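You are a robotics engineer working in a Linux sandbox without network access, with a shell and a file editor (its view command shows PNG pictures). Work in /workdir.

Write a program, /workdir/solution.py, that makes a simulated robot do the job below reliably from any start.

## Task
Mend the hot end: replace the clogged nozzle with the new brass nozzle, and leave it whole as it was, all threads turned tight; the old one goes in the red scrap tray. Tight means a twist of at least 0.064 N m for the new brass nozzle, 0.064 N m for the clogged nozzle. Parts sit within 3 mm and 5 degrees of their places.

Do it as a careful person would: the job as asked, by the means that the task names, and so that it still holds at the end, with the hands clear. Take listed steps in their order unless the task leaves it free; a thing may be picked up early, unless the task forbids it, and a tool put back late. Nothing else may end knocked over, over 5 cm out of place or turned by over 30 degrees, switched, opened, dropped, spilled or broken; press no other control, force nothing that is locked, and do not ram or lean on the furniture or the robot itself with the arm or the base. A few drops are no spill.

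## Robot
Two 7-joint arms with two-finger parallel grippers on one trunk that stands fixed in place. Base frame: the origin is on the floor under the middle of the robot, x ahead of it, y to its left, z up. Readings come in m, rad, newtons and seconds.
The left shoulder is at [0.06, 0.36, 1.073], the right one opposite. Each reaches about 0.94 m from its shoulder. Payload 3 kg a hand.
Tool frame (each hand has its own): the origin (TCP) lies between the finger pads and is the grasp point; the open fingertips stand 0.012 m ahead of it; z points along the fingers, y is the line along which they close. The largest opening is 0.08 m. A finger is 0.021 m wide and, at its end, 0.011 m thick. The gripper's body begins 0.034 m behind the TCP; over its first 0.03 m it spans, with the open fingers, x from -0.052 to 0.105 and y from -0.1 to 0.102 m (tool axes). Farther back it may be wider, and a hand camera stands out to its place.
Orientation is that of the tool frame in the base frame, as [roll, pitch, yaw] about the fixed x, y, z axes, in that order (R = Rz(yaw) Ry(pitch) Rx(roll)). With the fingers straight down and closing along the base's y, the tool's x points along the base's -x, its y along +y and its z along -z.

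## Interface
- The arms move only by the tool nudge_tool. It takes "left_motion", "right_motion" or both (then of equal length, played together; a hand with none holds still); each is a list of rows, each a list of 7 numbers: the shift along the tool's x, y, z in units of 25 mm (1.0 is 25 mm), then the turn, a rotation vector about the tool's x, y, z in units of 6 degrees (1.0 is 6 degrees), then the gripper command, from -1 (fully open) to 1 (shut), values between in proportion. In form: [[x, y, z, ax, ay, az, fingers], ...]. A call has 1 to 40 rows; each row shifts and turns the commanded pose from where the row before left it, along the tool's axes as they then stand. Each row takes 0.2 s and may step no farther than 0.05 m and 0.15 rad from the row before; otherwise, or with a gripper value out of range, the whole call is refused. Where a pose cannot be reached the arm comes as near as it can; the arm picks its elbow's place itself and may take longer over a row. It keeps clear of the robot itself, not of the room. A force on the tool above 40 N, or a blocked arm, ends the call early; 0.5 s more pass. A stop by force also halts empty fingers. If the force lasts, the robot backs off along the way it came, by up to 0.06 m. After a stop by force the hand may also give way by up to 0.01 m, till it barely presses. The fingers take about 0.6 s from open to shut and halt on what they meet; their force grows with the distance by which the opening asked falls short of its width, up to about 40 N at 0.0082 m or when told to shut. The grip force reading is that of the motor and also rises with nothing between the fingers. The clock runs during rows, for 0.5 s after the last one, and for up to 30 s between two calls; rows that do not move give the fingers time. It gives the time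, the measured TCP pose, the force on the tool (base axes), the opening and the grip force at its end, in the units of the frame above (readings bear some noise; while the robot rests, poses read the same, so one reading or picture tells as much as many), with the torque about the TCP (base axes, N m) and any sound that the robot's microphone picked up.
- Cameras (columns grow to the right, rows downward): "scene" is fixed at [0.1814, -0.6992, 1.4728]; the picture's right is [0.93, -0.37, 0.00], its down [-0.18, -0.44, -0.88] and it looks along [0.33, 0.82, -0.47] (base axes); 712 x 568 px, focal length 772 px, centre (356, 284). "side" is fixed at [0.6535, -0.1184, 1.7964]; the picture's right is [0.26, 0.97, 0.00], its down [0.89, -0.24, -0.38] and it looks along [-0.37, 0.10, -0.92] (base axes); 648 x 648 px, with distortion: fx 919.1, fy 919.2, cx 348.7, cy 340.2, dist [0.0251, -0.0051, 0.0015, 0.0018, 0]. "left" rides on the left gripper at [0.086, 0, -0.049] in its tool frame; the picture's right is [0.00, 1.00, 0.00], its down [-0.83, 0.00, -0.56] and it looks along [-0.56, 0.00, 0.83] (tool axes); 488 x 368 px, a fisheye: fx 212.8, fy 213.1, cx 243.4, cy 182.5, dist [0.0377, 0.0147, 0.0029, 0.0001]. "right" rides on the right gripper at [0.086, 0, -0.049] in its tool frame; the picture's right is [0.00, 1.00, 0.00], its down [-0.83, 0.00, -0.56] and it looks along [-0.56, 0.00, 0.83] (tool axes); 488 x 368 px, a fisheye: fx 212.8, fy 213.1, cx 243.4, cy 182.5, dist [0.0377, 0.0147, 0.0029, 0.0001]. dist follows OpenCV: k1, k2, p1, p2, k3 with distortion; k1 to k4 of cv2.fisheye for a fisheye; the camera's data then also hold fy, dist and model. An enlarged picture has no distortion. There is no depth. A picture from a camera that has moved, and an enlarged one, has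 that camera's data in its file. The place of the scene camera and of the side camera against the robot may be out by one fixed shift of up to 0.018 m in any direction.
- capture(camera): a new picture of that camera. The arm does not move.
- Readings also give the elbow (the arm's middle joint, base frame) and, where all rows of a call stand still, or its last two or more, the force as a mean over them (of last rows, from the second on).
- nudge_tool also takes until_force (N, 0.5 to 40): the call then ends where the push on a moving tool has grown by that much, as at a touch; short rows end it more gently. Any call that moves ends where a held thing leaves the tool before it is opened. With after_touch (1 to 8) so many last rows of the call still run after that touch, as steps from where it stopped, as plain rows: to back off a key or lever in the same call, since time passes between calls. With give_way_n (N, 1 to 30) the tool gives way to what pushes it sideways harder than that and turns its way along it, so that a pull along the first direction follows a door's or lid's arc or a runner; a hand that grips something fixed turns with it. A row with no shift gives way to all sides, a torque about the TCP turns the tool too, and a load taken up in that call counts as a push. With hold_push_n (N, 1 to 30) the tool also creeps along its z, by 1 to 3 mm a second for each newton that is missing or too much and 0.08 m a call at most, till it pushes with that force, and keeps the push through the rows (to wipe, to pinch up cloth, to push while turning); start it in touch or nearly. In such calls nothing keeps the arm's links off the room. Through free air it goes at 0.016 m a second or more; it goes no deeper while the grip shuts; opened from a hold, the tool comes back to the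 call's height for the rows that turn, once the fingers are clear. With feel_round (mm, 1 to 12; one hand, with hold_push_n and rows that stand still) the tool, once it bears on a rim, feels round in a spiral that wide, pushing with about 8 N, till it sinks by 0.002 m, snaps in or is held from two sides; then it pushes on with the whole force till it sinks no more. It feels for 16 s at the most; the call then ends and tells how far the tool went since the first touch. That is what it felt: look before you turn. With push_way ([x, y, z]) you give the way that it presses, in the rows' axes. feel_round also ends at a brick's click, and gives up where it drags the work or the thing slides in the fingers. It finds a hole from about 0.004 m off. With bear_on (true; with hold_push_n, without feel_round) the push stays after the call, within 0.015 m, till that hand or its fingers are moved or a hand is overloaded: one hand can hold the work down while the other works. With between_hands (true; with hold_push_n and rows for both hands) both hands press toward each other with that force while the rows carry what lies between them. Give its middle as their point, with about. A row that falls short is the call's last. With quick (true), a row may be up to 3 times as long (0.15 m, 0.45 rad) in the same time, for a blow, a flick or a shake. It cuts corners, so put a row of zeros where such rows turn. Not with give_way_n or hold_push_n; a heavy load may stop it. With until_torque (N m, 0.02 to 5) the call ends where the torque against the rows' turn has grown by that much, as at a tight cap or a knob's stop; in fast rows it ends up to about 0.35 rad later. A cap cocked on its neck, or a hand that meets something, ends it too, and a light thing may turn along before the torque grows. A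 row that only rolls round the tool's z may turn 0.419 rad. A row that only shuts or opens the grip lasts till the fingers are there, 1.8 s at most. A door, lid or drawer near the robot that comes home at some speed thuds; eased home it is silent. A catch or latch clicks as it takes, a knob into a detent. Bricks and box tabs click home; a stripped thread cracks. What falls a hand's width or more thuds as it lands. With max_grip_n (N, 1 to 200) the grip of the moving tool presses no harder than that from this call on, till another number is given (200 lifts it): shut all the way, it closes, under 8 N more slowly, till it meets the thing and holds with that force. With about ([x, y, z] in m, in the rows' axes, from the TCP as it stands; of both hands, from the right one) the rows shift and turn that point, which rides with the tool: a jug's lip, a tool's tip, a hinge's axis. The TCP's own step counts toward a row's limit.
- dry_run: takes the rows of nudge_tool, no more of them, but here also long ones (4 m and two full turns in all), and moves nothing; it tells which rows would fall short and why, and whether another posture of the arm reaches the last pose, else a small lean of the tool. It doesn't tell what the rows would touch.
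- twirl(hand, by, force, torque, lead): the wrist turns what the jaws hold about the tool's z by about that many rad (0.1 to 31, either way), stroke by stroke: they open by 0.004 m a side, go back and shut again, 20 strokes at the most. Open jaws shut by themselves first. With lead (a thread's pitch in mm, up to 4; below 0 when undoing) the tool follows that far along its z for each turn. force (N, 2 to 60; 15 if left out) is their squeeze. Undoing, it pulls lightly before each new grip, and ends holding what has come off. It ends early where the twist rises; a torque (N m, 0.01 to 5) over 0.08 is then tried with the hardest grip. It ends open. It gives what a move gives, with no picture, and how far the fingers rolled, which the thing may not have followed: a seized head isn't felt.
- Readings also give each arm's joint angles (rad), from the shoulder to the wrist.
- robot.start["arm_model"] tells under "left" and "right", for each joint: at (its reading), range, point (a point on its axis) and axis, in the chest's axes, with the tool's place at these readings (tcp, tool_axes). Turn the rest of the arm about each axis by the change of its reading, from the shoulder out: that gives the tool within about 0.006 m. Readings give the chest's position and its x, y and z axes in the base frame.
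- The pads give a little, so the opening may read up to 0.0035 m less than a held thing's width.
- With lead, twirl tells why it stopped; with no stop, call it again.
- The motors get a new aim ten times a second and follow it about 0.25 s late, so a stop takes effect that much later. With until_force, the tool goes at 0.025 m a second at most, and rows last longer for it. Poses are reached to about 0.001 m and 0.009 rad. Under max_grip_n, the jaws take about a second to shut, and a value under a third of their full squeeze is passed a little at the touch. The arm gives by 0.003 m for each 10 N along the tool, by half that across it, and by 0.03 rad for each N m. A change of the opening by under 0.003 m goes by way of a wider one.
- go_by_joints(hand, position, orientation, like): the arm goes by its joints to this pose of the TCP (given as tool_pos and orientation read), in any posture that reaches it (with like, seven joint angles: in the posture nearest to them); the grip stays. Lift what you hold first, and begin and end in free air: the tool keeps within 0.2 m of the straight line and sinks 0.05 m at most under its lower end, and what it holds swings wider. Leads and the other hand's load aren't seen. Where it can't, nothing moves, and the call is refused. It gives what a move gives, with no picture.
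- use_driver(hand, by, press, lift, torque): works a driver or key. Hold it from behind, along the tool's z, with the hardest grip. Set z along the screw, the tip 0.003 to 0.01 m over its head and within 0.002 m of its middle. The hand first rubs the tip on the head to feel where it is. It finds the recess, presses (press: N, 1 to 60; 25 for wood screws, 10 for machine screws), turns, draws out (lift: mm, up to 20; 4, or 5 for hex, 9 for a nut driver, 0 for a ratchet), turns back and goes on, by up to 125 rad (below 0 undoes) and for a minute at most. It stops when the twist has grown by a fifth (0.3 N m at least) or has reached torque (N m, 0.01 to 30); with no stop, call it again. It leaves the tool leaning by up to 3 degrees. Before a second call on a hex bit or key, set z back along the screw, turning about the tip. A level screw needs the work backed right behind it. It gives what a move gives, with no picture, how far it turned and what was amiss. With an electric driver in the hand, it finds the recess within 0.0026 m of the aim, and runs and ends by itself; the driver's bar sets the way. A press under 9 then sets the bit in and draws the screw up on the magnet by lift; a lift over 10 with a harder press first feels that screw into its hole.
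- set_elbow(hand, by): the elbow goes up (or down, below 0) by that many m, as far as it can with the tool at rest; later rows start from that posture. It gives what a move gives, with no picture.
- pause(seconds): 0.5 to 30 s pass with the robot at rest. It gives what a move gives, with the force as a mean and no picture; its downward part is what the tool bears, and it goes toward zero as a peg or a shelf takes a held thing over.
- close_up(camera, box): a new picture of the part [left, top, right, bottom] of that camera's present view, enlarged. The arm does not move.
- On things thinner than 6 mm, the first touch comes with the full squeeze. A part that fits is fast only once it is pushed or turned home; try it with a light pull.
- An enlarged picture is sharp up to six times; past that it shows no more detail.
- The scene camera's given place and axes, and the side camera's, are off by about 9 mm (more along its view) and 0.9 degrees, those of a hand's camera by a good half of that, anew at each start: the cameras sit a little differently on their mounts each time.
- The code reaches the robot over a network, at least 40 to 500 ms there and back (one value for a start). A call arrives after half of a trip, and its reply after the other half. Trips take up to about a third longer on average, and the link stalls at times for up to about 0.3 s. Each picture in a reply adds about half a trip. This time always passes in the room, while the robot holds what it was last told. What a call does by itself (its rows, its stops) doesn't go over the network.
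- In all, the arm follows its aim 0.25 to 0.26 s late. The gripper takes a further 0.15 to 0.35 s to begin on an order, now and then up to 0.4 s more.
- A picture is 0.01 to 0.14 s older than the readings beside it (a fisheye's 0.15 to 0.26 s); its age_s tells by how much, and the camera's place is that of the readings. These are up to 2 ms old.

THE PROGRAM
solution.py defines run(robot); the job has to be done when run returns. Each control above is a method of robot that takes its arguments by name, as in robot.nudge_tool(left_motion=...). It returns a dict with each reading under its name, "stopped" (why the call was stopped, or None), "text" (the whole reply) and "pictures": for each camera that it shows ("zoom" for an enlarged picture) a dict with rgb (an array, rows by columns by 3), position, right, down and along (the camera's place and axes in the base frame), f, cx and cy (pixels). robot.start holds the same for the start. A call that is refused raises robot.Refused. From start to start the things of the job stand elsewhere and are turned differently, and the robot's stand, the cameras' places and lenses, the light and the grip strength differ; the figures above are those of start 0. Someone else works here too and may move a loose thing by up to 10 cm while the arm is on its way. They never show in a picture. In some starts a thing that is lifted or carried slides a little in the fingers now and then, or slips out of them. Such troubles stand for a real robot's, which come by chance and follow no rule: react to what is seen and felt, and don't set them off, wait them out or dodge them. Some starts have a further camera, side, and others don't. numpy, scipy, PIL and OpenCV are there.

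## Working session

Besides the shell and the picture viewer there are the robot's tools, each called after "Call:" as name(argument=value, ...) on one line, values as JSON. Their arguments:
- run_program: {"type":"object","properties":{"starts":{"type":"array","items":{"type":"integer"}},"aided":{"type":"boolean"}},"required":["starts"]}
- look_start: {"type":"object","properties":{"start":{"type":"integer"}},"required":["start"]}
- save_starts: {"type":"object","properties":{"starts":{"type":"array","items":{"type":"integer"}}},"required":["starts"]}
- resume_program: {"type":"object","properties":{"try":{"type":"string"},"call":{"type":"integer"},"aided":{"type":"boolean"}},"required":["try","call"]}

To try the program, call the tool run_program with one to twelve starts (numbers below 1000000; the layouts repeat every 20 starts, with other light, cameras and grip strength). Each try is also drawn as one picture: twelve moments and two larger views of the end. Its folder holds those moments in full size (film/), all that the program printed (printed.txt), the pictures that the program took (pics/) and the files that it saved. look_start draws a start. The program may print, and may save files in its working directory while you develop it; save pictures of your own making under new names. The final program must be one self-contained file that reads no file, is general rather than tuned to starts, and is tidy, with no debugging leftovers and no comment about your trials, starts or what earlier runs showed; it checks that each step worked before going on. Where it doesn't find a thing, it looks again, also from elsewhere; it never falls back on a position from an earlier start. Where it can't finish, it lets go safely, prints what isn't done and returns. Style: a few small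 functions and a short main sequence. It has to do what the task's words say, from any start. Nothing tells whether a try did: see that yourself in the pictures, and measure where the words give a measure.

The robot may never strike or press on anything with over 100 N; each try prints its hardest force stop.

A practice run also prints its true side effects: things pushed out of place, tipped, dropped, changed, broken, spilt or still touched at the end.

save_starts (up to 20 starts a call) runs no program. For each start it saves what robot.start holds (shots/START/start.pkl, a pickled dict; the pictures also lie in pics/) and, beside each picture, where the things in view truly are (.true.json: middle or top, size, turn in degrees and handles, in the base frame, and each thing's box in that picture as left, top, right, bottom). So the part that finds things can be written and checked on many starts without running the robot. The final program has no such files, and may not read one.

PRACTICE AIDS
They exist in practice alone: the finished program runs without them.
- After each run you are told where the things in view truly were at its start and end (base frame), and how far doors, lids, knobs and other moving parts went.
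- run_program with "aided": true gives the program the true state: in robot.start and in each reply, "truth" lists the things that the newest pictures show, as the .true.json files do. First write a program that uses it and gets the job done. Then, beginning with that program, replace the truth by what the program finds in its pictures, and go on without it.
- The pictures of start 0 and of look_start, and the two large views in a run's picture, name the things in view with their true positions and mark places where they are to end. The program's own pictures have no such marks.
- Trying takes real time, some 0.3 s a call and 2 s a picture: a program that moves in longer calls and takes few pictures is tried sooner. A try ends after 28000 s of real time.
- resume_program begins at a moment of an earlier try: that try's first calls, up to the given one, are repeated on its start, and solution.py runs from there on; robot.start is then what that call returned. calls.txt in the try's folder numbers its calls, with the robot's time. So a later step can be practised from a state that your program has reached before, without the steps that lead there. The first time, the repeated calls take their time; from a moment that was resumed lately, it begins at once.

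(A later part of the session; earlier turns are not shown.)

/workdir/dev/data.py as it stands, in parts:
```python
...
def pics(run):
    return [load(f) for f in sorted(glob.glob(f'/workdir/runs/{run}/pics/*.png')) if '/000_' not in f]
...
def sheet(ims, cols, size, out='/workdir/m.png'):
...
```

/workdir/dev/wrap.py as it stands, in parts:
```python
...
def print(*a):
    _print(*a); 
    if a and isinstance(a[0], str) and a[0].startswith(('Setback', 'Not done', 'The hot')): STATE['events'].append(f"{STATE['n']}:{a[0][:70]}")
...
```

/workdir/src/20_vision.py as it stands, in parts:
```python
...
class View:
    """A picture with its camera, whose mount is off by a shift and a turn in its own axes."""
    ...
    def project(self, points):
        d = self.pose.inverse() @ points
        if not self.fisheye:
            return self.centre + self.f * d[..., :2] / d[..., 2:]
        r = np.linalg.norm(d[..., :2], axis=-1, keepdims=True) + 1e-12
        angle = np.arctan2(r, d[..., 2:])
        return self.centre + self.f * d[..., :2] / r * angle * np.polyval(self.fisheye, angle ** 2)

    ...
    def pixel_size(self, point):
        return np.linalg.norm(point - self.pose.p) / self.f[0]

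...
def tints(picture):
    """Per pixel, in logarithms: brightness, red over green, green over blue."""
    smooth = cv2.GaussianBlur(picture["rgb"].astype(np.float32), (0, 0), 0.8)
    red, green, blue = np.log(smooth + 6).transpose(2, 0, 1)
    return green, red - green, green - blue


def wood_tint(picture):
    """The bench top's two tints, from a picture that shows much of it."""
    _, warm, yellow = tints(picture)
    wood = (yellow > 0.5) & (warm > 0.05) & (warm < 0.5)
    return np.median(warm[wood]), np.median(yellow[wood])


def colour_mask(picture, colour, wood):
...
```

Call:
run_program(starts=[1,7,19,11], aided=true)

```text
start 1: the program ran to its end; ended at 472 s after 160 calls; force stops 0; side effects: none; picture: runs/020_start1/film.png
truly, at the start (base frame, m): new brass nozzle middle [0.274, 0.036, 0.913], turned -84.0 degrees; silicone sock middle [0.335, 0.06, 0.972], turned -90.0 degrees; clogged nozzle middle [0.335, 0.06, 0.976], turned -90.0 degrees; scrap top [0.335, -0.09, 0.904], turned -90.0 degrees; sanding block middle [0.535, 0.265, 0.914], turned -18.0 degrees; sponge middle [0.56, 0.375, 0.916]; filament end middle [0.5, 0.435, 0.901], turned -90.0 degrees; printed test pin middle [0.67, 0.235, 0.925], turned -90.0 degrees; printed box cover middle [0.54, 0.14, 0.907], turned -99.0 degrees; printed fit gauge middle [0.7, 0.3, 0.914], turned -70.0 degrees; nozzle holder middle [0.325, 0.195, 0.907], turned -90.0 degrees; bed glue tin middle [0.72, 0.41, 0.91], turned -114.0 degrees; peeled brim middle [0.635, 0.126, 0.9], turned 40.0 degrees; spare build plate middle [0.59, 0.54, 0.902], turned -83.0 degrees; felt dauber middle [0.735, 0.5, 0.935], turned -90.0 degrees; sample tray middle [0.76, -0.04,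 0.914], turned -90.0 degrees
truly, at the end (base frame, m): new brass nozzle middle [0.335, 0.06, 0.976], turned -54.0 degrees; silicone sock middle [0.335, 0.06, 0.972], turned -90.0 degrees; clogged nozzle middle [0.338, -0.091, 0.917], turned 129.0 degrees; scrap top [0.335, -0.09, 0.904], turned -90.0 degrees; nozzle holder middle [0.325, 0.195, 0.907], turned -90.0 degrees; red scrap tray middle [0.335, -0.09, 0.911], turned -90.0 degrees; printed box cover middle [0.54, 0.14, 0.907], turned -99.0 degrees; sanding block middle [0.535, 0.265, 0.914], turned -18.0 degrees; sponge middle [0.56, 0.375, 0.916]; peeled brim middle [0.635, 0.126, 0.9], turned 40.0 degrees; spare build plate middle [0.59, 0.54, 0.902], turned -83.0 degrees
                                                                                                                                                                                                                                                                                                                                                                                                                                                                                                                                                                                                                                                                                                                                                                                                                                                                                                                                                                                                                                                                                                                                                                                                                                                                                                                                                                                                                                                                                                                                                                                                                                                                                                                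                                                                                                                                                                                                                                                                                                                                                                                                                                                                                                                                                                                                                                                                                                                                                                                                                                                 
EVENTS 160:The hot end is mended.

start 7: the program ran to its end; ended at 469 s after 154 calls; force stops 0; side effects: none; picture: runs/020_start7/film.png
truly, at the start (base frame, m): new brass nozzle middle [0.252, 0.036, 0.913], turned -136.0 degrees; silicone sock middle [0.335, 0.06, 0.972], turned -90.0 degrees; clogged nozzle middle [0.335, 0.06, 0.976], turned -90.0 degrees; scrap top [0.335, -0.09, 0.904], turned -90.0 degrees; sample tray middle [0.76, -0.04, 0.914], turned -90.0 degrees; sanding block middle [0.535, 0.265, 0.914], turned -18.0 degrees; sponge middle [0.56, 0.375, 0.916]; printed test pin middle [0.67, 0.235, 0.925], turned -90.0 degrees; sample gear middle [0.86, -0.09, 0.91], turned -90.0 degrees; printed box cover middle [0.54, 0.14, 0.907], turned -99.0 degrees; printed fit gauge middle [0.7, 0.3, 0.914], turned -70.0 degrees; filament end middle [0.5, 0.435, 0.901], turned -90.0 degrees; peeled brim middle [0.635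, 0.126, 0.9], turned 40.0 degrees; bed glue tin middle [0.72, 0.41, 0.91], turned -114.0 degrees; nozzle holder middle [0.325, 0.195, 0.907], turned -90.0 degrees; spare build plate middle [0.59, 0.54, 0.902], turned -83.0 degrees
truly, at the end (base frame, m): new brass nozzle middle [0.335, 0.06, 0.976], turned -149.0 degrees; silicone sock middle [0.335, 0.06, 0.972], turned -91.0 degrees; clogged nozzle middle [0.34, -0.089, 0.917], turned -104.0 degrees; scrap top [0.335, -0.09, 0.904], turned -90.0 degrees; nozzle holder middle [0.325, 0.195, 0.907], turned -90.0 degrees; red scrap tray middle [0.335, -0.09, 0.911], turned -90.0 degrees; printed box cover middle [0.54, 0.14, 0.907], turned -99.0 degrees; sanding block middle [0.535, 0.265, 0.914], turned -18.0 degrees; peeled brim middle [0.635, 0.126, 0.9], turned 40.0 degrees
                                                                                                                                                                                                                                                                                                                                                                                                                                                                                                                                                                                                                                                                                                                                                                                                                                                                                                                                                                                                                                                                                                                                                                                                                                                                                                                                                                                                                                                                                                                                                                                                             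                                                                                                                                                                                                                                                                                                                                                                                                                                                                                                                                                                                                                                                                                                                                                                                                                                                                                                                                                    
EVENTS 154:The hot end is mended.

start 19: the program ran to its end; ended at 472 s after 156 calls; force stops 0; side effects: none; picture: runs/020_start19/film.png
truly, at the start (base frame, m): new brass nozzle middle [0.456, 0.026, 0.919], turned -85.0 degrees; silicone sock middle [0.435, 0.06, 0.972], turned -90.0 degrees; clogged nozzle middle [0.435, 0.06, 0.976], turned -90.0 degrees; scrap top [0.435, -0.09, 0.904], turned -90.0 degrees; sanding block middle [0.635, 0.265, 0.914], turned -18.0 degrees; sponge middle [0.66, 0.375, 0.916]; filament end middle [0.6, 0.435, 0.901], turned -90.0 degrees; nozzle holder middle [0.425, 0.195, 0.907], turned -90.0 degrees; printed box cover middle [0.64, 0.14, 0.907], turned -99.0 degrees; printed test pin middle [0.77, 0.235, 0.925], turned -90.0 degrees; red scrap tray middle [0.435, -0.09, 0.911], turned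 -90.0 degrees; printed fit gauge middle [0.8, 0.3, 0.914], turned -70.0 degrees; peeled brim middle [0.735, 0.126, 0.9], turned 40.0 degrees; spare build plate middle [0.69, 0.54, 0.902], turned -83.0 degrees; bed glue tin middle [0.82, 0.41, 0.91], turned -114.0 degrees; felt dauber middle [0.835, 0.5, 0.935], turned -90.0 degrees
truly, at the end (base frame, m): new brass nozzle middle [0.435, 0.06, 0.976], turned -112.0 degrees; silicone sock middle [0.435, 0.06, 0.972], turned -90.0 degrees; clogged nozzle middle [0.44, -0.089, 0.917], turned 121.0 degrees; scrap top [0.435, -0.091, 0.904], turned -90.0 degrees; nozzle holder middle [0.425, 0.195, 0.907], turned -90.0 degrees; red scrap tray middle [0.435, -0.091, 0.911], turned -90.0 degrees; printed box cover middle [0.64, 0.14, 0.907], turned -99.0 degrees; sanding block middle [0.635, 0.265, 0.914], turned -18.0 degrees; peeled brim middle [0.735, 0.126, 0.9], turned 40.0 degrees
                                                                                                                                                                                                                                                                                                                                                                                                                                                                                                                                                                                                                                                                                                                                                                                                                                                                                                                                                                                                                                                                                                                                                                                                                                                                                                                                                                                                                                                                                                     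                                                                                                                                                                                                                                                                                                                                                                                                                                                                                                                                                                                                                                                                                                                                                                                                                                                                                                                                                                                                                                                            
EVENTS 156:The hot end is mended.

start 11: the program ran to its end; ended at 649 s after 288 calls; force stops 0; side effects: none; picture: runs/020_start11/film.png
truly, at the start (base frame, m): new brass nozzle middle [0.285, 0.078, 0.913], turned -78.0 degrees; silicone sock middle [0.335, 0.01, 0.972], turned -90.0 degrees; clogged nozzle middle [0.335, 0.01, 0.976], turned -90.0 degrees; scrap top [0.353, -0.087, 0.904], turned -85.0 degrees; sanding block middle [0.535, 0.215, 0.914], turned -18.0 degrees; sponge middle [0.56, 0.325, 0.916]; printed test pin middle [0.67, 0.185, 0.925], turned -90.0 degrees; printed box cover middle [0.54, 0.09, 0.907], turned -99.0 degrees; printed fit gauge middle [0.7, 0.25, 0.914], turned -70.0 degrees; red scrap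 tray middle [0.353, -0.087, 0.911], turned -85.0 degrees; peeled brim middle [0.635, 0.076, 0.9], turned 40.0 degrees; bed glue tin middle [0.72, 0.36, 0.91], turned -114.0 degrees; nozzle holder middle [0.325, 0.145, 0.907], turned -90.0 degrees; sample tray middle [0.76, -0.09, 0.914], turned -90.0 degrees; spare build plate middle [0.59, 0.49, 0.902], turned -83.0 degrees; felt dauber middle [0.735, 0.45, 0.935], turned -90.0 degrees
truly, at the end (base frame, m): new brass nozzle middle [0.335, 0.01, 0.976], turned -101.0 degrees; silicone sock middle [0.335, 0.01, 0.972], turned -90.0 degrees; clogged nozzle middle [0.357, -0.085, 0.917], turned 124.0 degrees; scrap top [0.353, -0.087, 0.904], turned -85.0 degrees; red scrap tray middle [0.353, -0.087, 0.911], turned -85.0 degrees; nozzle holder middle [0.325, 0.145, 0.907], turned -90.0 degrees; printed box cover middle [0.54, 0.09, 0.907], turned -99.0 degrees; sanding block middle [0.535, 0.215, 0.914], turned -18.0 degrees; peeled brim middle [0.635, 0.076, 0.9], turned 40.0 degrees; sponge middle [0.56, 0.325, 0.916]; spare build plate middle [0.59, 0.49, 0.902], turned -83.0 degrees
                                                                                                                                                                                                                                                                                                                                                                                                                                                                                                                                                                                                                                                                                                                                                                                                                                                                                                                                                                                                                                                                                                                                                                                                                                                                                 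                                                                                                                                                                                                                                                                                                                                                                                                                                                                                                                                                                                                                                                                                                                                                                                                                                                                                                                  
EVENTS 89:Setback: the new brass nozzle is not where it was ; 117:Setback: the new brass nozzle is nowhere to be seen ; 143:Setback: the new brass nozzle is nowhere to be seen ; 169:Setback: the new brass nozzle is nowhere to be seen ; 195:Setback: the new brass nozzle is nowhere to be seen ; 216:Setback: something is in the way of the new brass nozzle ; 288:The hot end is mended.
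```

```bash
cd /workdir; grep -h "^red" runs/020_*/printed.txt; cut -c1-200 runs/020_start11/printed.txt | sed -n '60,200p'
```

```text
red 0.784375
red 0.95
red 0.7484375
red 0.9265625
 79  261.4 nudge [0.2871 0.0795 1.0129] yaw 31 lean -0 w 0.0261  
 82  265.0 nudge [0.286  0.0792 1.0127] yaw -49 lean 0 w 0.0261  
      [84] rest2 new brass nozzle q 0.87 [0.2846 0.0782 0.912 ] tilt 0 head 0 yaw -0.0 err [-0.4  0.2 -1. ] (true tilt 0 yaw -78.0)
 86  266.9 nudge [0.2861 0.0792 1.0127] yaw -49 lean 0 w 0.0261 {'max_grip_n': 200} 
 87  268.7 nudge [0.2844 0.0782 1.0116] yaw -75 lean -0 w 0.0261  
 88  270.1 nudge [0.2839 0.0778 0.9488] yaw -75 lean -0 w 0.0261  
Setback: the new brass nozzle is not where it was
 90  272.2 nudge [0.2844 0.0782 1.0115] yaw -75 lean -0 w 0.0261  
 91  275.4 nudge [0.2856 0.0777 1.1503] yaw 0 lean 0 w 0.0261  
      [93] rest1 new brass nozzle q 0.01 [0.5058 0.0534 0.913 ] tilt 0 head 0 yaw -0.0 err [258.8 -95.6   6. ] (true tilt 90 yaw -150.0)
 97  279.7 nudge [0.2738 0.1504 1.15  ] yaw 34 lean 0 w 0.0261  
      [100] rest1 new brass nozzle q 0.01 [0.5055 0.0539 0.9117] tilt 0 head 0 yaw -0.0 err [258.5 -95.1   4.7] (true tilt 90 yaw -150.0)
102  285.2 nudge [ 0.2741 -0.129   1.1487] yaw -35 lean 0 w 0.0261  
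108  289.3 nudge [ 0.4549 -0.1093  1.1501] yaw 35 lean 0 w 0.0261  
      [110] rest1 new brass nozzle q 0.01 [0.5054 0.0556 0.9112] tilt 0 head 0 yaw -0.0 err [258.4 -93.4   4.2] (true tilt 90 yaw -150.0)
      [112] rest1 new brass nozzle q 0.01 [0.5445 0.0573 0.9124] tilt 0 head 0 yaw -0.0 err [297.5 -91.7   5.4] (true tilt 90 yaw -150.0)
      [113] rest1 new brass nozzle q 0.03 [0.5658 0.1065 0.913 ] tilt 0 head 0 yaw -0.0 err [318.8 -42.5   6. ] (true tilt 90 yaw -150.0)
114  298.0 nudge [0.4553 0.13   1.1504] yaw -35 lean -0 w 0.0261  
      [117] rest1 new brass nozzle q 0.00 [0.568  0.1304 0.9124] tilt 0 head 0 yaw -0.0 err [321.  -18.6   5.4] (true tilt 90 yaw -150.0)
Setback: the new brass nozzle is nowhere to be seen
118  302.0 nudge [0.2857 0.0785 1.1495] yaw 0 lean 0 w 0.0261  
      [122] rest1 new brass nozzle q 0.01 [0.4997 0.1202 0.9128] tilt 0 head 0 yaw -0.0 err [252.7 -28.8   5.8] (true tilt 90 yaw -150.0)
      [123] rest1 new brass nozzle q 0.01 [0.4994 0.1181 0.9124] tilt 0 head 0 yaw -0.0 err [252.4 -30.9   5.4] (true tilt 90 yaw -150.0)
124  308.4 nudge [0.2733 0.151  1.1489] yaw 34 lean 0 w 0.0261  
      [127] rest1 new brass nozzle q 0.01 [0.5036 0.0539 0.9116] tilt 0 head 0 yaw -0.0 err [256.6 -95.1   4.6] (true tilt 90 yaw -150.0)
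129  313.7 nudge [ 0.2742 -0.1302  1.1506] yaw -34 lean 0 w 0.0261  
134  317.5 nudge [ 0.455  -0.1109  1.1476] yaw 34 lean -0 w 0.0261  
      [137] rest1 new brass nozzle q 0.01 [0.5469 0.0513 0.9126] tilt 0 head 0 yaw -0.0 err [299.9 -97.7   5.6] (true tilt 90 yaw -150.0)
      [138] rest1 new brass nozzle q 0.02 [0.5517 0.2901 0.912 ] tilt 0 head 0 yaw -0.0 err [304.7 141.1   5. ] (true tilt 90 yaw -150.0)
139  324.0 nudge [0.4542 0.1308 1.1495] yaw -34 lean 0 w 0.0261  
      [142] rest1 new brass nozzle q 0.00 [0.5331 0.137  0.9118] tilt 0 head 0 yaw -0.0 err [286.1 -12.    4.8] (true tilt 90 yaw -150.0)
      [143] rest1 new brass nozzle q 0.00 [0.5176 0.1291 0.9112] tilt 0 head 0 yaw -0.0 err [270.6 -19.9   4.2] (true tilt 90 yaw -150.0)
Setback: the new brass nozzle is nowhere to be seen
144  329.6 nudge [0.2855 0.0784 1.1506] yaw -0 lean -0 w 0.0261  
      [146] rest1 new brass nozzle q 0.01 [0.5066 0.0527 0.9131] tilt 0 head 0 yaw -0.0 err [259.6 -96.3   6.1] (true tilt 90 yaw -150.0)
      [148] rest1 new brass nozzle q 0.01 [0.4999 0.1219 0.9126] tilt 0 head 0 yaw -0.0 err [252.9 -27.1   5.6] (true tilt 90 yaw -150.0)
      [149] rest1 new brass nozzle q 0.00 [0.5028 0.057  0.9112] tilt 0 head 0 yaw -0.0 err [255.8 -92.    4.2] (true tilt 90 yaw -150.0)
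150  337.1 nudge [0.2735 0.151  1.1491] yaw 34 lean 0 w 0.0261  
      [153] rest1 new brass nozzle q 0.01 [0.5032 0.0545 0.9118] tilt 0 head 0 yaw -0.0 err [256.2 -94.5   4.8] (true tilt 90 yaw -150.0)
155  342.7 nudge [ 0.2747 -0.1298  1.1499] yaw -34 lean 0 w 0.0261  
161  346.7 nudge [ 0.4541 -0.11    1.1502] yaw 34 lean -0 w 0.0261  
      [163] rest1 new brass nozzle q 0.01 [0.5044 0.0594 0.9119] tilt 0 head 0 yaw -0.0 err [257.4 -89.6   4.9] (true tilt 90 yaw -150.0)
      [165] rest1 new brass nozzle q 0.01 [0.5653 0.2984 0.9131] tilt 0 head 0 yaw -0.0 err [318.3 149.4   6.1] (true tilt 90 yaw -150.0)
166  353.9 nudge [0.4539 0.1303 1.1492] yaw -34 lean -0 w 0.0261  
      [169] rest1 new brass nozzle q 0.00 [0.5565 0.1325 0.912 ] tilt 0 head 0 yaw -0.0 err [309.5 -16.5   5. ] (true tilt 90 yaw -150.0)
Setback: the new brass nozzle is nowhere to be seen
170  358.0 nudge [0.2849 0.0783 1.1499] yaw 0 lean 0 w 0.0261  
      [172] rest1 new brass nozzle q 0.01 [0.5033 0.0538 0.9131] tilt 0 head 0 yaw -0.0 err [256.3 -95.2   6.1] (true tilt 90 yaw -150.0)
      [175] rest1 new brass nozzle q 0.01 [0.5075 0.053  0.9114] tilt 0 head 0 yaw -0.0 err [260.5 -96.    4.4] (true tilt 90 yaw -150.0)
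176  364.1 nudge [0.2753 0.151  1.1499] yaw 34 lean 0 w 0.0261  
      [179] rest1 new brass nozzle q 0.01 [0.5057 0.0537 0.9117] tilt 0 head 0 yaw -0.0 err [258.7 -95.3   4.7] (true tilt 90 yaw -150.0)
      [180] rest1 new brass nozzle q 0.03 [0.5541 0.0982 0.911 ] tilt 0 head 0 yaw -0.0 err [307.1 -50.8   4. ] (true tilt 90 yaw -150.0)
181  371.6 nudge [ 0.2753 -0.131   1.1476] yaw -34 lean 0 w 0.0261  
187  375.7 nudge [ 0.4546 -0.1083  1.1503] yaw 34 lean -0 w 0.0261  
      [189] rest1 new brass nozzle q 0.01 [0.5041 0.0596 0.912 ] tilt 0 head 0 yaw -0.0 err [257.1 -89.4   5. ] (true tilt 90 yaw -150.0)
      [191] rest1 new brass nozzle q 0.02 [0.5476 0.2878 0.9119] tilt 0 head 0 yaw -0.0 err [300.6 138.8   4.9] (true tilt 90 yaw -150.0)
192  383.3 nudge [0.4543 0.1295 1.1491] yaw -34 lean 0 w 0.0261  
      [194] rest1 new brass nozzle q 0.00 [0.519  0.1377 0.9125] tilt 0 head 0 yaw -0.0 err [272.  -11.3   5.5] (true tilt 90 yaw -150.0)
      [195] rest1 new brass nozzle q 0.00 [0.5167 0.126  0.9112] tilt 0 head 0 yaw -0.0 err [269.7 -23.    4.2] (true tilt 90 yaw -150.0)
Setback: the new brass nozzle is nowhere to be seen
196  388.6 nudge [0.2848 0.0785 1.1494] yaw 0 lean -0 w 0.0261  
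      [198] rest1 new brass nozzle q 0.01 [0.5037 0.0537 0.9128] tilt 0 head 0 yaw -0.0 err [256.7 -95.3   5.8] (true tilt 90 yaw -150.0)
      [200] rest1 new brass nozzle q 0.01 [0.5162 0.0512 0.9119] tilt 0 head 0 yaw -0.0 err [269.2 -97.8   4.9] (true tilt 90 yaw -150.0)
202  394.6 nudge [0.274  0.1496 1.1493] yaw 34 lean 0 w 0.0261  
      [204] rest1 new brass nozzle q 0.76 [0.2459 0.1513 0.9033] tilt 92 head -60 yaw -61.0 err [-1.1  2.3 -3.7] (true tilt 90 yaw -150.0)
205  401.8 nudge [0.2475 0.1519 1.0127] yaw 176 lean 0 w 0.0261  
208  405.3 nudge [0.2449 0.1507 1.0133] yaw -104 lean 0 w 0.0261  
      [210] rest2 new brass nozzle q 0.87 [0.2462 0.1499 0.9061] tilt 87 head -59 yaw -58.6 err [-0.8  0.9 -0.9] (true tilt 90 yaw -150.0)
212  409.4 nudge [0.2449 0.1507 1.0133] yaw -104 lean 0 w 0.0261 {'max_grip_n': 200} 
213  414.2 nudge [0.2494 0.1448 1.0118] yaw 121 lean 0 w 0.0261  
214  415.6 nudge [0.2491 0.1451 0.9424] yaw 121 lean 0 w 0.0261  
      [215] fit new brass nozzle q 0.74 [0.2458 0.1512 0.9061] tilt 87 head -60 yaw -49.9 err [-1.2  2.2 -0.9] (true tilt 90 yaw -150.0)
216  418.1 nudge [0.2478 0.1468 0.9124] yaw 121 lean -0 w 0.0261 {'until_force': 3} stopped in row 3 (right hand): the force on the tool changed by as much as was asked
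Setback: something is in the way of the new brass nozzle
217  420.4 nudge [0.2486 0.1466 1.0122] yaw 121 lean -0 w 0.0261  
218  424.8 nudge [0.2465 0.1493 1.1483] yaw -0 lean -0 w 0.0261  
      [220] rest1 new brass nozzle q 0.86 [0.2469 0.1513 0.903 ] tilt 72 head -66 yaw -69.5 err [-0.1  2.3 -4. ] (true tilt 90 yaw -150.0)
221  432.4 nudge [0.2468 0.1518 1.0148] yaw 176 lean -0 w 0.0261  
224  436.0 nudge [0.2474 0.1512 1.012 ] yaw -104 lean -0 w 0.0261  
      [226] rest2 new brass nozzle q 0.80 [0.2462 0.1497 0.9062] tilt 88 head -59 yaw -59.1 err [-0.8  0.7 -0.8] (true tilt 90 yaw -150.0)
228  441.1 nudge [0.2474 0.1512 1.012 ] yaw -104 lean -0 w 0.0261 {'max_grip_n': 200} 
229  446.3 nudge [0.25   0.1426 1.0147] yaw 121 lean -20 w 0.0261  
230  447.7 nudge [0.2503 0.1417 0.9455] yaw 121 lean -20 w 0.0261  
      [231] fit new brass nozzle q 0.42 [0.2452 0.1528 0.9062] tilt 88 head -60 yaw -52.3 err [-1.8  3.8 -0.8] (true tilt 90 yaw -150.0)
232  449.8 nudge [0.2505 0.1454 0.9153] yaw 121 lean -20 w 0.0261 {'until_force': 3} 
233  451.0 nudge [0.2493 0.1453 0.9153] yaw 121 lean -20 w 0.0261  
      [234] fit new brass nozzle q 0.63 [0.2451 0.1529 0.9061] tilt 88 head -60 yaw -52.2 err [-1.9  3.9 -0.9] (true tilt 90 yaw -150.0)
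235  453.3 nudge [0.2494 0.1453 0.9152] yaw 121 lean -20 w 0.0127 {'max_grip_n': 30} 
237  455.9 nudge [0.2494 0.1452 1.0355] yaw 121 lean -20 w 0.0127  hold [-5.1 -0.  11.6] true [-1.3  0.1  9.5] tilt 89 
238  460.4 nudge [0.3344 0.0193 1.0361] yaw 90 lean 68 w 0.0127  hold [-5.1 -0.  11.6] true [-1.6 -0.6  9.6] tilt 1 
239  461.7 nudge [0.3344 0.0193 1.024 ] yaw 90 lean 68 w 0.0127  hold [-5.1 -0.  11.6] true [-1.6  0.3  9.6] tilt 1 
      [240] fit new brass nozzle q 0.67 [0.3343 0.0102 1.013 ] tilt 6 head 89 yaw -15.4 err [ 0.3 -0.8 -6. ] (true tilt 1 yaw -102.0)
241  463.5 nudge [0.3349 0.0181 0.999 ] yaw 90 lean 62 w 0.0127 {'until_force': 3} hold [-6.8 -0.  12.6] true [-1.9 -0.1  9.1] tilt 8 
242  471.0 nudge [0.3351 0.0166 0.9855] yaw 90 lean 62 w 0.0127 {'hold_push_n': 5, 'feel_round': 2} hold [-6.8 -0.  12.6] true [-1.8  0.1  8.4] tilt 0 the right tool went since the first touch: [0.000
243  472.6 nudge [0.3351 0.0166 0.9855] yaw 90 lean 62 w 0.0269 {'max_grip_n': 200} 
244  473.8 nudge [0.3351 0.0166 0.9855] yaw 90 lean 62 w 0.0292 {'max_grip_n': 200} 
245  475.4 nudge [0.3351 0.0165 1.0306] yaw 90 lean 62 w 0.0292  
246  478.2 nudge [0.3341 0.0111 1.0303] yaw 91 lean -0 w 0.0292  
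247  479.5 nudge [0.3344 0.0098 1.01  ] yaw 90 lean 0 w 0.0292  
      [248] fit new brass nozzle q 0.68 [0.3347 0.0105 0.9789] tilt 0 head 0 yaw -0.3 err [-0.3  0.5 -1.1] (true tilt 0 yaw -102.0)
249  480.9 nudge [0.3344 0.0105 0.9905] yaw 90 lean 0 w 0.0292  
250  482.1 nudge [0.3344 0.0103 0.9892] yaw 91 lean 0 w 0.0292  
251  546.6 twirl [0.335  0.0098 0.9869] yaw -50 lean 0 w 0.0216 {'by': 31, 'force': 25, 'lead': 1.0, 'torque': 0.13} fingers rolled: 18.151 | strokes: 7
252  548.1 nudge [0.335  0.0098 0.9869] yaw -50 lean 0 w 0.0297 {'max_grip_n': 200} 
      [253] fit new brass nozzle q 0.55 [0.3345 0.0102 0.976 ] tilt 0 head 0 yaw -0.3 err [-0.5  0.2 -1. ] (true tilt 0 yaw -59.0)
254  549.7 nudge [0.3348 0.0103 0.9864] yaw -50 lean 0 w 0.0297  
255  598.4 twirl [0.335  0.0098 0.9854] yaw 45 lean -0 w 0.0212 {'by': 31, 'force': 25, 'lead': 1.0, 'torque': 0.13} fingers rolled: 7.575 | strokes: 5 | stopped: the twist at the wrist rose to the to
256  600.0 nudge [0.335  0.0098 0.9854] yaw 45 lean -0 w 0.0307 {'max_grip_n': 200} 
      [257] fit new brass nozzle q 0.63 [0.3348 0.0103 0.9751] tilt 0 head 0 yaw -0.3 err [-0.2  0.3 -0.9] (true tilt 0 yaw -101.0)
258  601.6 nudge [0.3351 0.01   1.012 ] yaw 45 lean -0 w 0.0307  
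259  604.0 nudge [0.4489 0.0106 1.1501] yaw -0 lean 0 w 0.0307  
      [261] rest1 silicone sock q 0.97 [0.4488 0.0121 0.91  ] tilt 0 head -85 yaw -14.6 err [-0.2  1.1 -2. ] (true tilt 0 yaw 75.0)
262  609.3 nudge [0.4485 0.0125 1.0124] yaw 141 lean 0 w 0.0307  
265  612.9 nudge [0.4485 0.0129 1.0125] yaw -139 lean 0 w 0.0307  
      [267] rest2 silicone sock q 0.82 [0.4483 0.0109 0.9116] tilt 0 head 41 yaw -15.0 err [-0.7 -0.1 -0.4] (true tilt 0 yaw 75.0)
      [267] fit silicone sock q 0.82 [0.4483 0.0109 0.9116] tilt 0 head 41 yaw -15.0 err [-0.7 -0.1 -0.4] (true tilt 0 yaw 75.0)
269  615.3 nudge [0.4485 0.0129 1.0125] yaw -139 lean 0 w 0.0382 {'max_grip_n': 200} 
270  617.9 nudge [0.4486 0.011  1.0117] yaw 165 lean -0 w 0.0382  
271  619.3 nudge [0.4489 0.01   0.9478] yaw 165 lean 0 w 0.0382  
      [272] fit silicone sock q 0.96 [0.448  0.0112 0.9115] tilt 0 head 41 yaw 165.2 err [-1.   0.2 -0.5] (true tilt 0 yaw 75.0)
273  621.4 nudge [0.4479 0.0112 0.9185] yaw 165 lean 0 w 0.0382 {'until_force': 3} 
      [274] fit silicone sock q 0.84 [0.4485 0.011  0.9113] tilt 0 head 41 yaw 165.5 err [-0.5 -0.  -0.7] (true tilt 0 yaw 75.0)
275  623.6 nudge [0.4479 0.011  0.9182] yaw 166 lean 0 w 0.0254 {'max_grip_n': 30} 
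277  626.1 nudge [0.447  0.0102 1.0183] yaw 166 lean 0 w 0.0254  hold [ 0.6 -0.   6.9] true [ 1.  -0.1  6.3] tilt 0 
278  631.7 nudge [0.3354 0.011  1.0185] yaw -1 lean -0 w 0.0254  hold [ 0.6 -0.   6.9] true [ 1.4 -0.   6.5] tilt 0 
279  632.9 nudge [0.3354 0.0108 1.0143] yaw -0 lean 0 w 0.0254  hold [ 0.6 -0.   6.9] true [1.4 0.2 6.3] tilt 0 
      [280] fit silicone sock q 0.86 [0.3346 0.0108 1.0078] tilt 0 head -69 yaw -0.2 err [ 0.6 -0.2 -1.2] (true tilt 0 yaw -90.0)
281  634.7 nudge [0.3349 0.0107 0.9928] yaw -0 lean 0 w 0.0254 {'until_force': 3} hold [0.8 0.  6.5] true [0.9 0.3 5.8] tilt 1 
282  635.9 nudge [0.3356 0.0099 0.9918] yaw -0 lean -0 w 0.0254  hold [0.8 0.  6.5] true [1.6 0.1 5.8] tilt 0 
283  638.4 nudge [0.3361 0.0099 0.9779] yaw -0 lean -0 w 0.0254 {'hold_push_n': 8, 'feel_round': 2} hold [0.8 0.  6.5] true [1.1 0.1 5.9] tilt 0 the right tool went since the first touch: [0.0002, 0.0
284  639.8 nudge [0.3361 0.0099 0.9779] yaw -0 lean -0 w 0.0371 {'max_grip_n': 200} 
285  641.2 nudge [0.336  0.0099 1.0119] yaw -0 lean -0 w 0.0371  
286  644.8 nudge [0.3349 0.0108 1.0173] yaw 91 lean -0 w 0.0371  
      [287] fit silicone sock q 0.94 [0.3347 0.0105 0.9717] tilt 0 head 0 yaw -0.4 err [-0.3  0.5 -0.3] (true tilt 0 yaw -90.0)
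288  648.6 nudge [0.3344 0.0102 1.1987] yaw -0 lean 0 w 0.0371  
The hot end is mended.
                                                                                                                                                                                                        
EVENTS 89:Setback: the new brass nozzle is not where it was ; 117:Setback: the new brass nozzle is nowhere to be seen ; 143:Setback: the new brass nozzle is nowhere to be seen ; 169:Setback: the new b
```

```bash
cd /workdir; ls runs/020_start11/pics | sed -n '1,400p' | tr '\n' ' ' | cut -c1-1500; cat dev/data.py | head -60; head -5 runs/020_start11/calls.txt | cut -c1-200
```

```text
000_left.json 000_left.png 000_right.json 000_right.png 000_scene.json 000_scene.png 000_side.json 000_side.png 005_left.json 005_left.png 006_zoom.json 006_zoom.png 008_left.json 008_left.png 009_zoom.json 009_zoom.png 011_left.json 011_left.png 012_zoom.json 012_zoom.png 018_right.json 018_right.png 019_zoom.json 019_zoom.png 021_zoom.json 021_zoom.png 024_zoom.json 024_zoom.png 026_zoom.json 026_zoom.png 029_zoom.json 029_zoom.png 031_zoom.json 031_zoom.png 034_zoom.json 034_zoom.png 036_zoom.json 036_zoom.png 039_zoom.json 039_zoom.png 041_zoom.json 041_zoom.png 044_right.json 044_right.png 049_zoom.json 049_zoom.png 053_zoom.json 053_zoom.png 079_right.json 079_right.png 080_zoom.json 080_zoom.png 086_right.json 086_right.png 090_right.json 090_right.png 091_zoom.json 091_zoom.png 094_right.json 094_right.png 095_zoom.json 095_zoom.png 097_zoom.json 097_zoom.png 098_right.json 098_right.png 100_zoom.json 100_zoom.png 101_right.json 101_right.png 106_zoom.json 106_zoom.png 110_right.json 110_right.png 111_zoom.json 111_zoom.png 112_zoom.json 112_zoom.png 113_zoom.json 113_zoom.png 114_zoom.json 114_zoom.png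 116_right.json 116_right.png 117_zoom.json 117_zoom.png 118_zoom.json 118_zoom.png 119_zoom.json 119_zoom.png 121_right.json 121_right.png 122_zoom.json 122_zoom.png 123_zoom.json 123_zoom.png 124_zoom.json 124_zoom.png 125_zoom.json 125_zoom.png 127_right.json 127_right.png 128_zoom.json 128_zoom.png 129_zoom.json 129_zoom.png 131_zoom.json 131_zoom.png 132_zoom.json 
import json, glob, numpy as np
from PIL import Image
def truth(s):
    T={}
    for f in glob.glob(f'/workdir/shots/{s%20}/pics/*.true.json'):
        for t in json.load(open(f))['things']: T[t['name']]=t
    return T
def load(f):
    p=json.load(open(f[:-4]+'.json'))
    for k in ('position','right','down','along'): p[k]=np.array(p[k])
    p['rgb']=np.array(Image.open(f).convert('RGB')); p['file']=f
    return p
def pics(run):
    return [load(f) for f in sorted(glob.glob(f'/workdir/runs/{run}/pics/*.png')) if '/000_' not in f]
RUNS=[f'016_start{s}' for s in (1,2,4,5,6,7,8,9,10,11,12,13)]+[f'012_start{s}' for s in (1,2,3,19)]
def num(run): return int(run.split('start')[1])
def tagged(run):
    ps=pics(run); ix=json.load(open(f'/workdir/runs/{run}/index.json'))
    for p,i in zip(ps,ix): p.update(i); p['run']=run
    return ps
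RUNS2=[f'018_start{s}' for s in (0,9,13,16,18,5)]
def sheet(ims, cols, size, out='/workdir/m.png'):
    import cv2
    ims=[cv2.resize(i,(size,int(size*i.shape[0]/i.shape[1])),interpolation=cv2.INTER_AREA) for i in ims]
    ims=[i if i.ndim==3 else np.repeat(i[...,None],3,2) for i in ims]
    h=max(i.shape[0] for i in ims)
    W=np.zeros((h*((len(ims)+cols-1)//cols),size*cols,3),np.uint8)
    for k,i in enumerate(ims): W[k//cols*h:k//cols*h+i.shape[0],k%cols*size:(k%cols+1)*size]=i
    Image.fromarray(W).save(out)
1 1.8 s nudge_tool
2 4.2 s nudge_tool
3 7.0 s nudge_tool
4 7.2 s capture
5 7.3 s close_up
```

```bash
cd /workdir; python3 - <<'EOF'
import sys; sys.path.insert(0,'dev')
from data import *
import os
ps=pics('020_start11')
names=[os.path.basename(p['file']) for p in ps]
print(len(ps)); 
i=names.index('106_zoom.png')
print(names[i-6:i+8]); print(names[-26:])
sheet([p['rgb'] for p in ps[i-3:i+3]],3,488)
EOF
```

```text
151
['094_right.png', '095_zoom.png', '097_zoom.png', '098_right.png', '100_zoom.png', '101_right.png', '106_zoom.png', '110_right.png', '111_zoom.png', '112_zoom.png', '113_zoom.png', '114_zoom.png', '116_right.png', '117_zoom.png']
['231_right.png', '234_zoom.png', '235_right.png', '240_zoom.png', '244_right.png', '245_zoom.png', '248_zoom.png', '249_right.png', '251_zoom.png', '252_right.png', '257_zoom.png', '260_zoom.png', '267_zoom.png', '275_zoom.png', '282_zoom.png', '287_zoom.png', '290_right.png', '291_zoom.png', '293_zoom.png', '294_right.png', '296_zoom.png', '297_right.png', '302_zoom.png', '304_zoom.png', '311_zoom.png', '318_zoom.png']
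```

View /workdir/m.png

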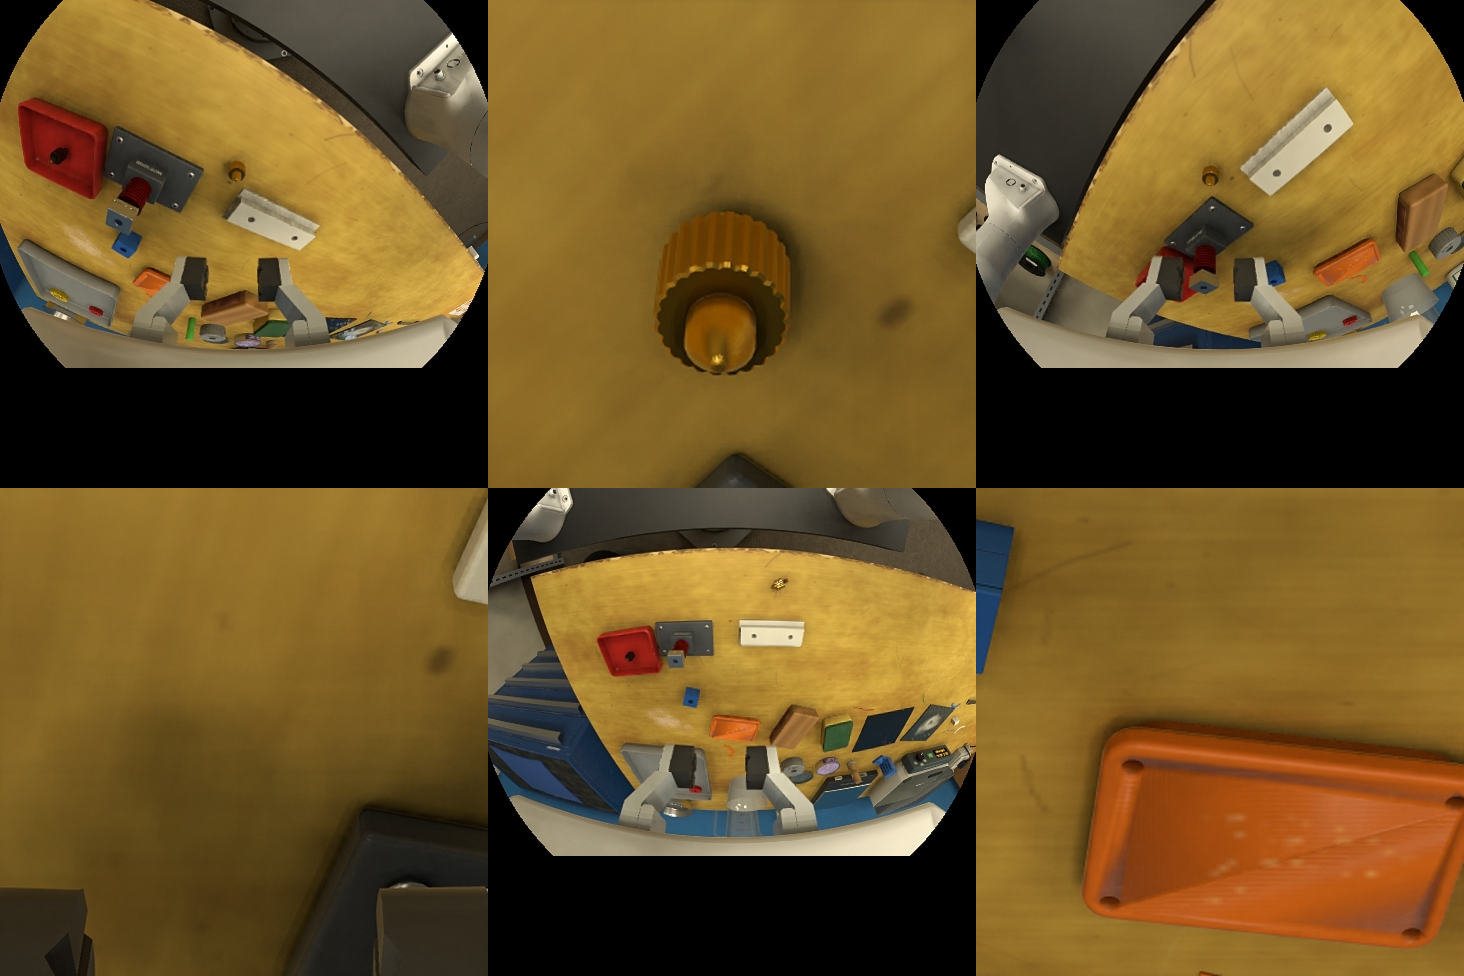

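```bash
cd /workdir; cat dev/lib.py; python3 - <<'EOF'
import sys; sys.path.insert(0,'dev')
from data import *
from lib import *
import os
ps=pics('020_start11')
D={os.path.basename(p['file']):p for p in ps}
wood=wood_tint(D['018_right.png']); print(wood)
P=np.array([0.247,0.149,0.907]); ims=[]
for n,p in D.items():
    if 'right' in n and 110<=int(n[:3])<=135 or n in('231_right.png','235_right.png','244_right.png'):
        v=View(p,np.zeros(6)); u,w=v.project(P).astype(int)
        if not(15<u<470 and 15<w<350): print(n,'out',u,w); continue
        l,wa,ye=tints(p)
        c=lambda a:a[w-15:w+15,u-15:u+15]
        up=lambda a:cv2.resize(np.ascontiguousarray(a),(240,240),interpolation=cv2.INTER_NEAREST)
        ims+=[up(c(p['rgb'])),up(np.clip(128+c(ye-wood[1])*250,0,255).astype(np.uint8)),up(c(colour_mask(p,'brass',wood))*255)]
        print(n,v.pixel_size(P))
sheet(ims,6,240)
EOF
```

```text
import glob
exec(''.join(open(f).read() for f in sorted(glob.glob('/workdir/src/[12]*.py'))))
DBG=[]
(np.float32(0.23786974), np.float32(0.8570504))
110_right.png 0.0014301267441174305
116_right.png 0.0014053383369393338
121_right.png out 398 6
127_right.png 0.0020913600272709346
134_right.png out 159 -14
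231_right.png 0.0008316382753840305
235_right.png 0.0008381841148454982
244_right.png 0.0014233751055478436
```

View /workdir/m.png

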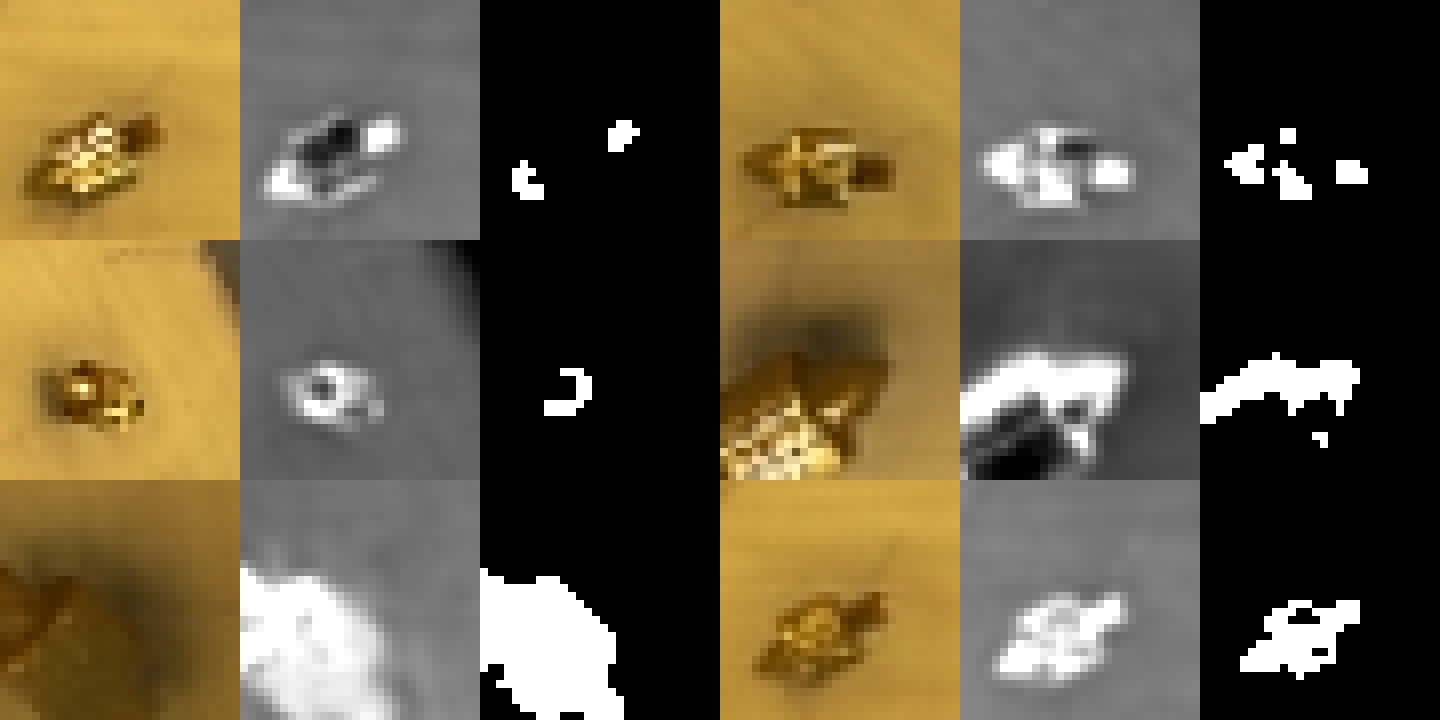

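```bash
cd /workdir; python3 - <<'EOF'
import sys; sys.path.insert(0,'dev')
from data import *
from lib import *
import os
ps=pics('020_start11')
D={os.path.basename(p['file']):p for p in ps}
wood=wood_tint(D['018_right.png']); print(wood)
ims=[]
for n,p in D.items():
    if 'zoom' in n and 226<=int(n[:3])<=267:
        l,wa,ye=tints(p)
        ims+=[p['rgb'],colour_mask(p,'brass',wood)*255]
        print(n)
sheet(ims,6,260)
EOF
```

```text
(np.float32(0.23786974), np.float32(0.8570504))
228_zoom.png
230_zoom.png
234_zoom.png
240_zoom.png
245_zoom.png
248_zoom.png
251_zoom.png
257_zoom.png
260_zoom.png
267_zoom.png
```

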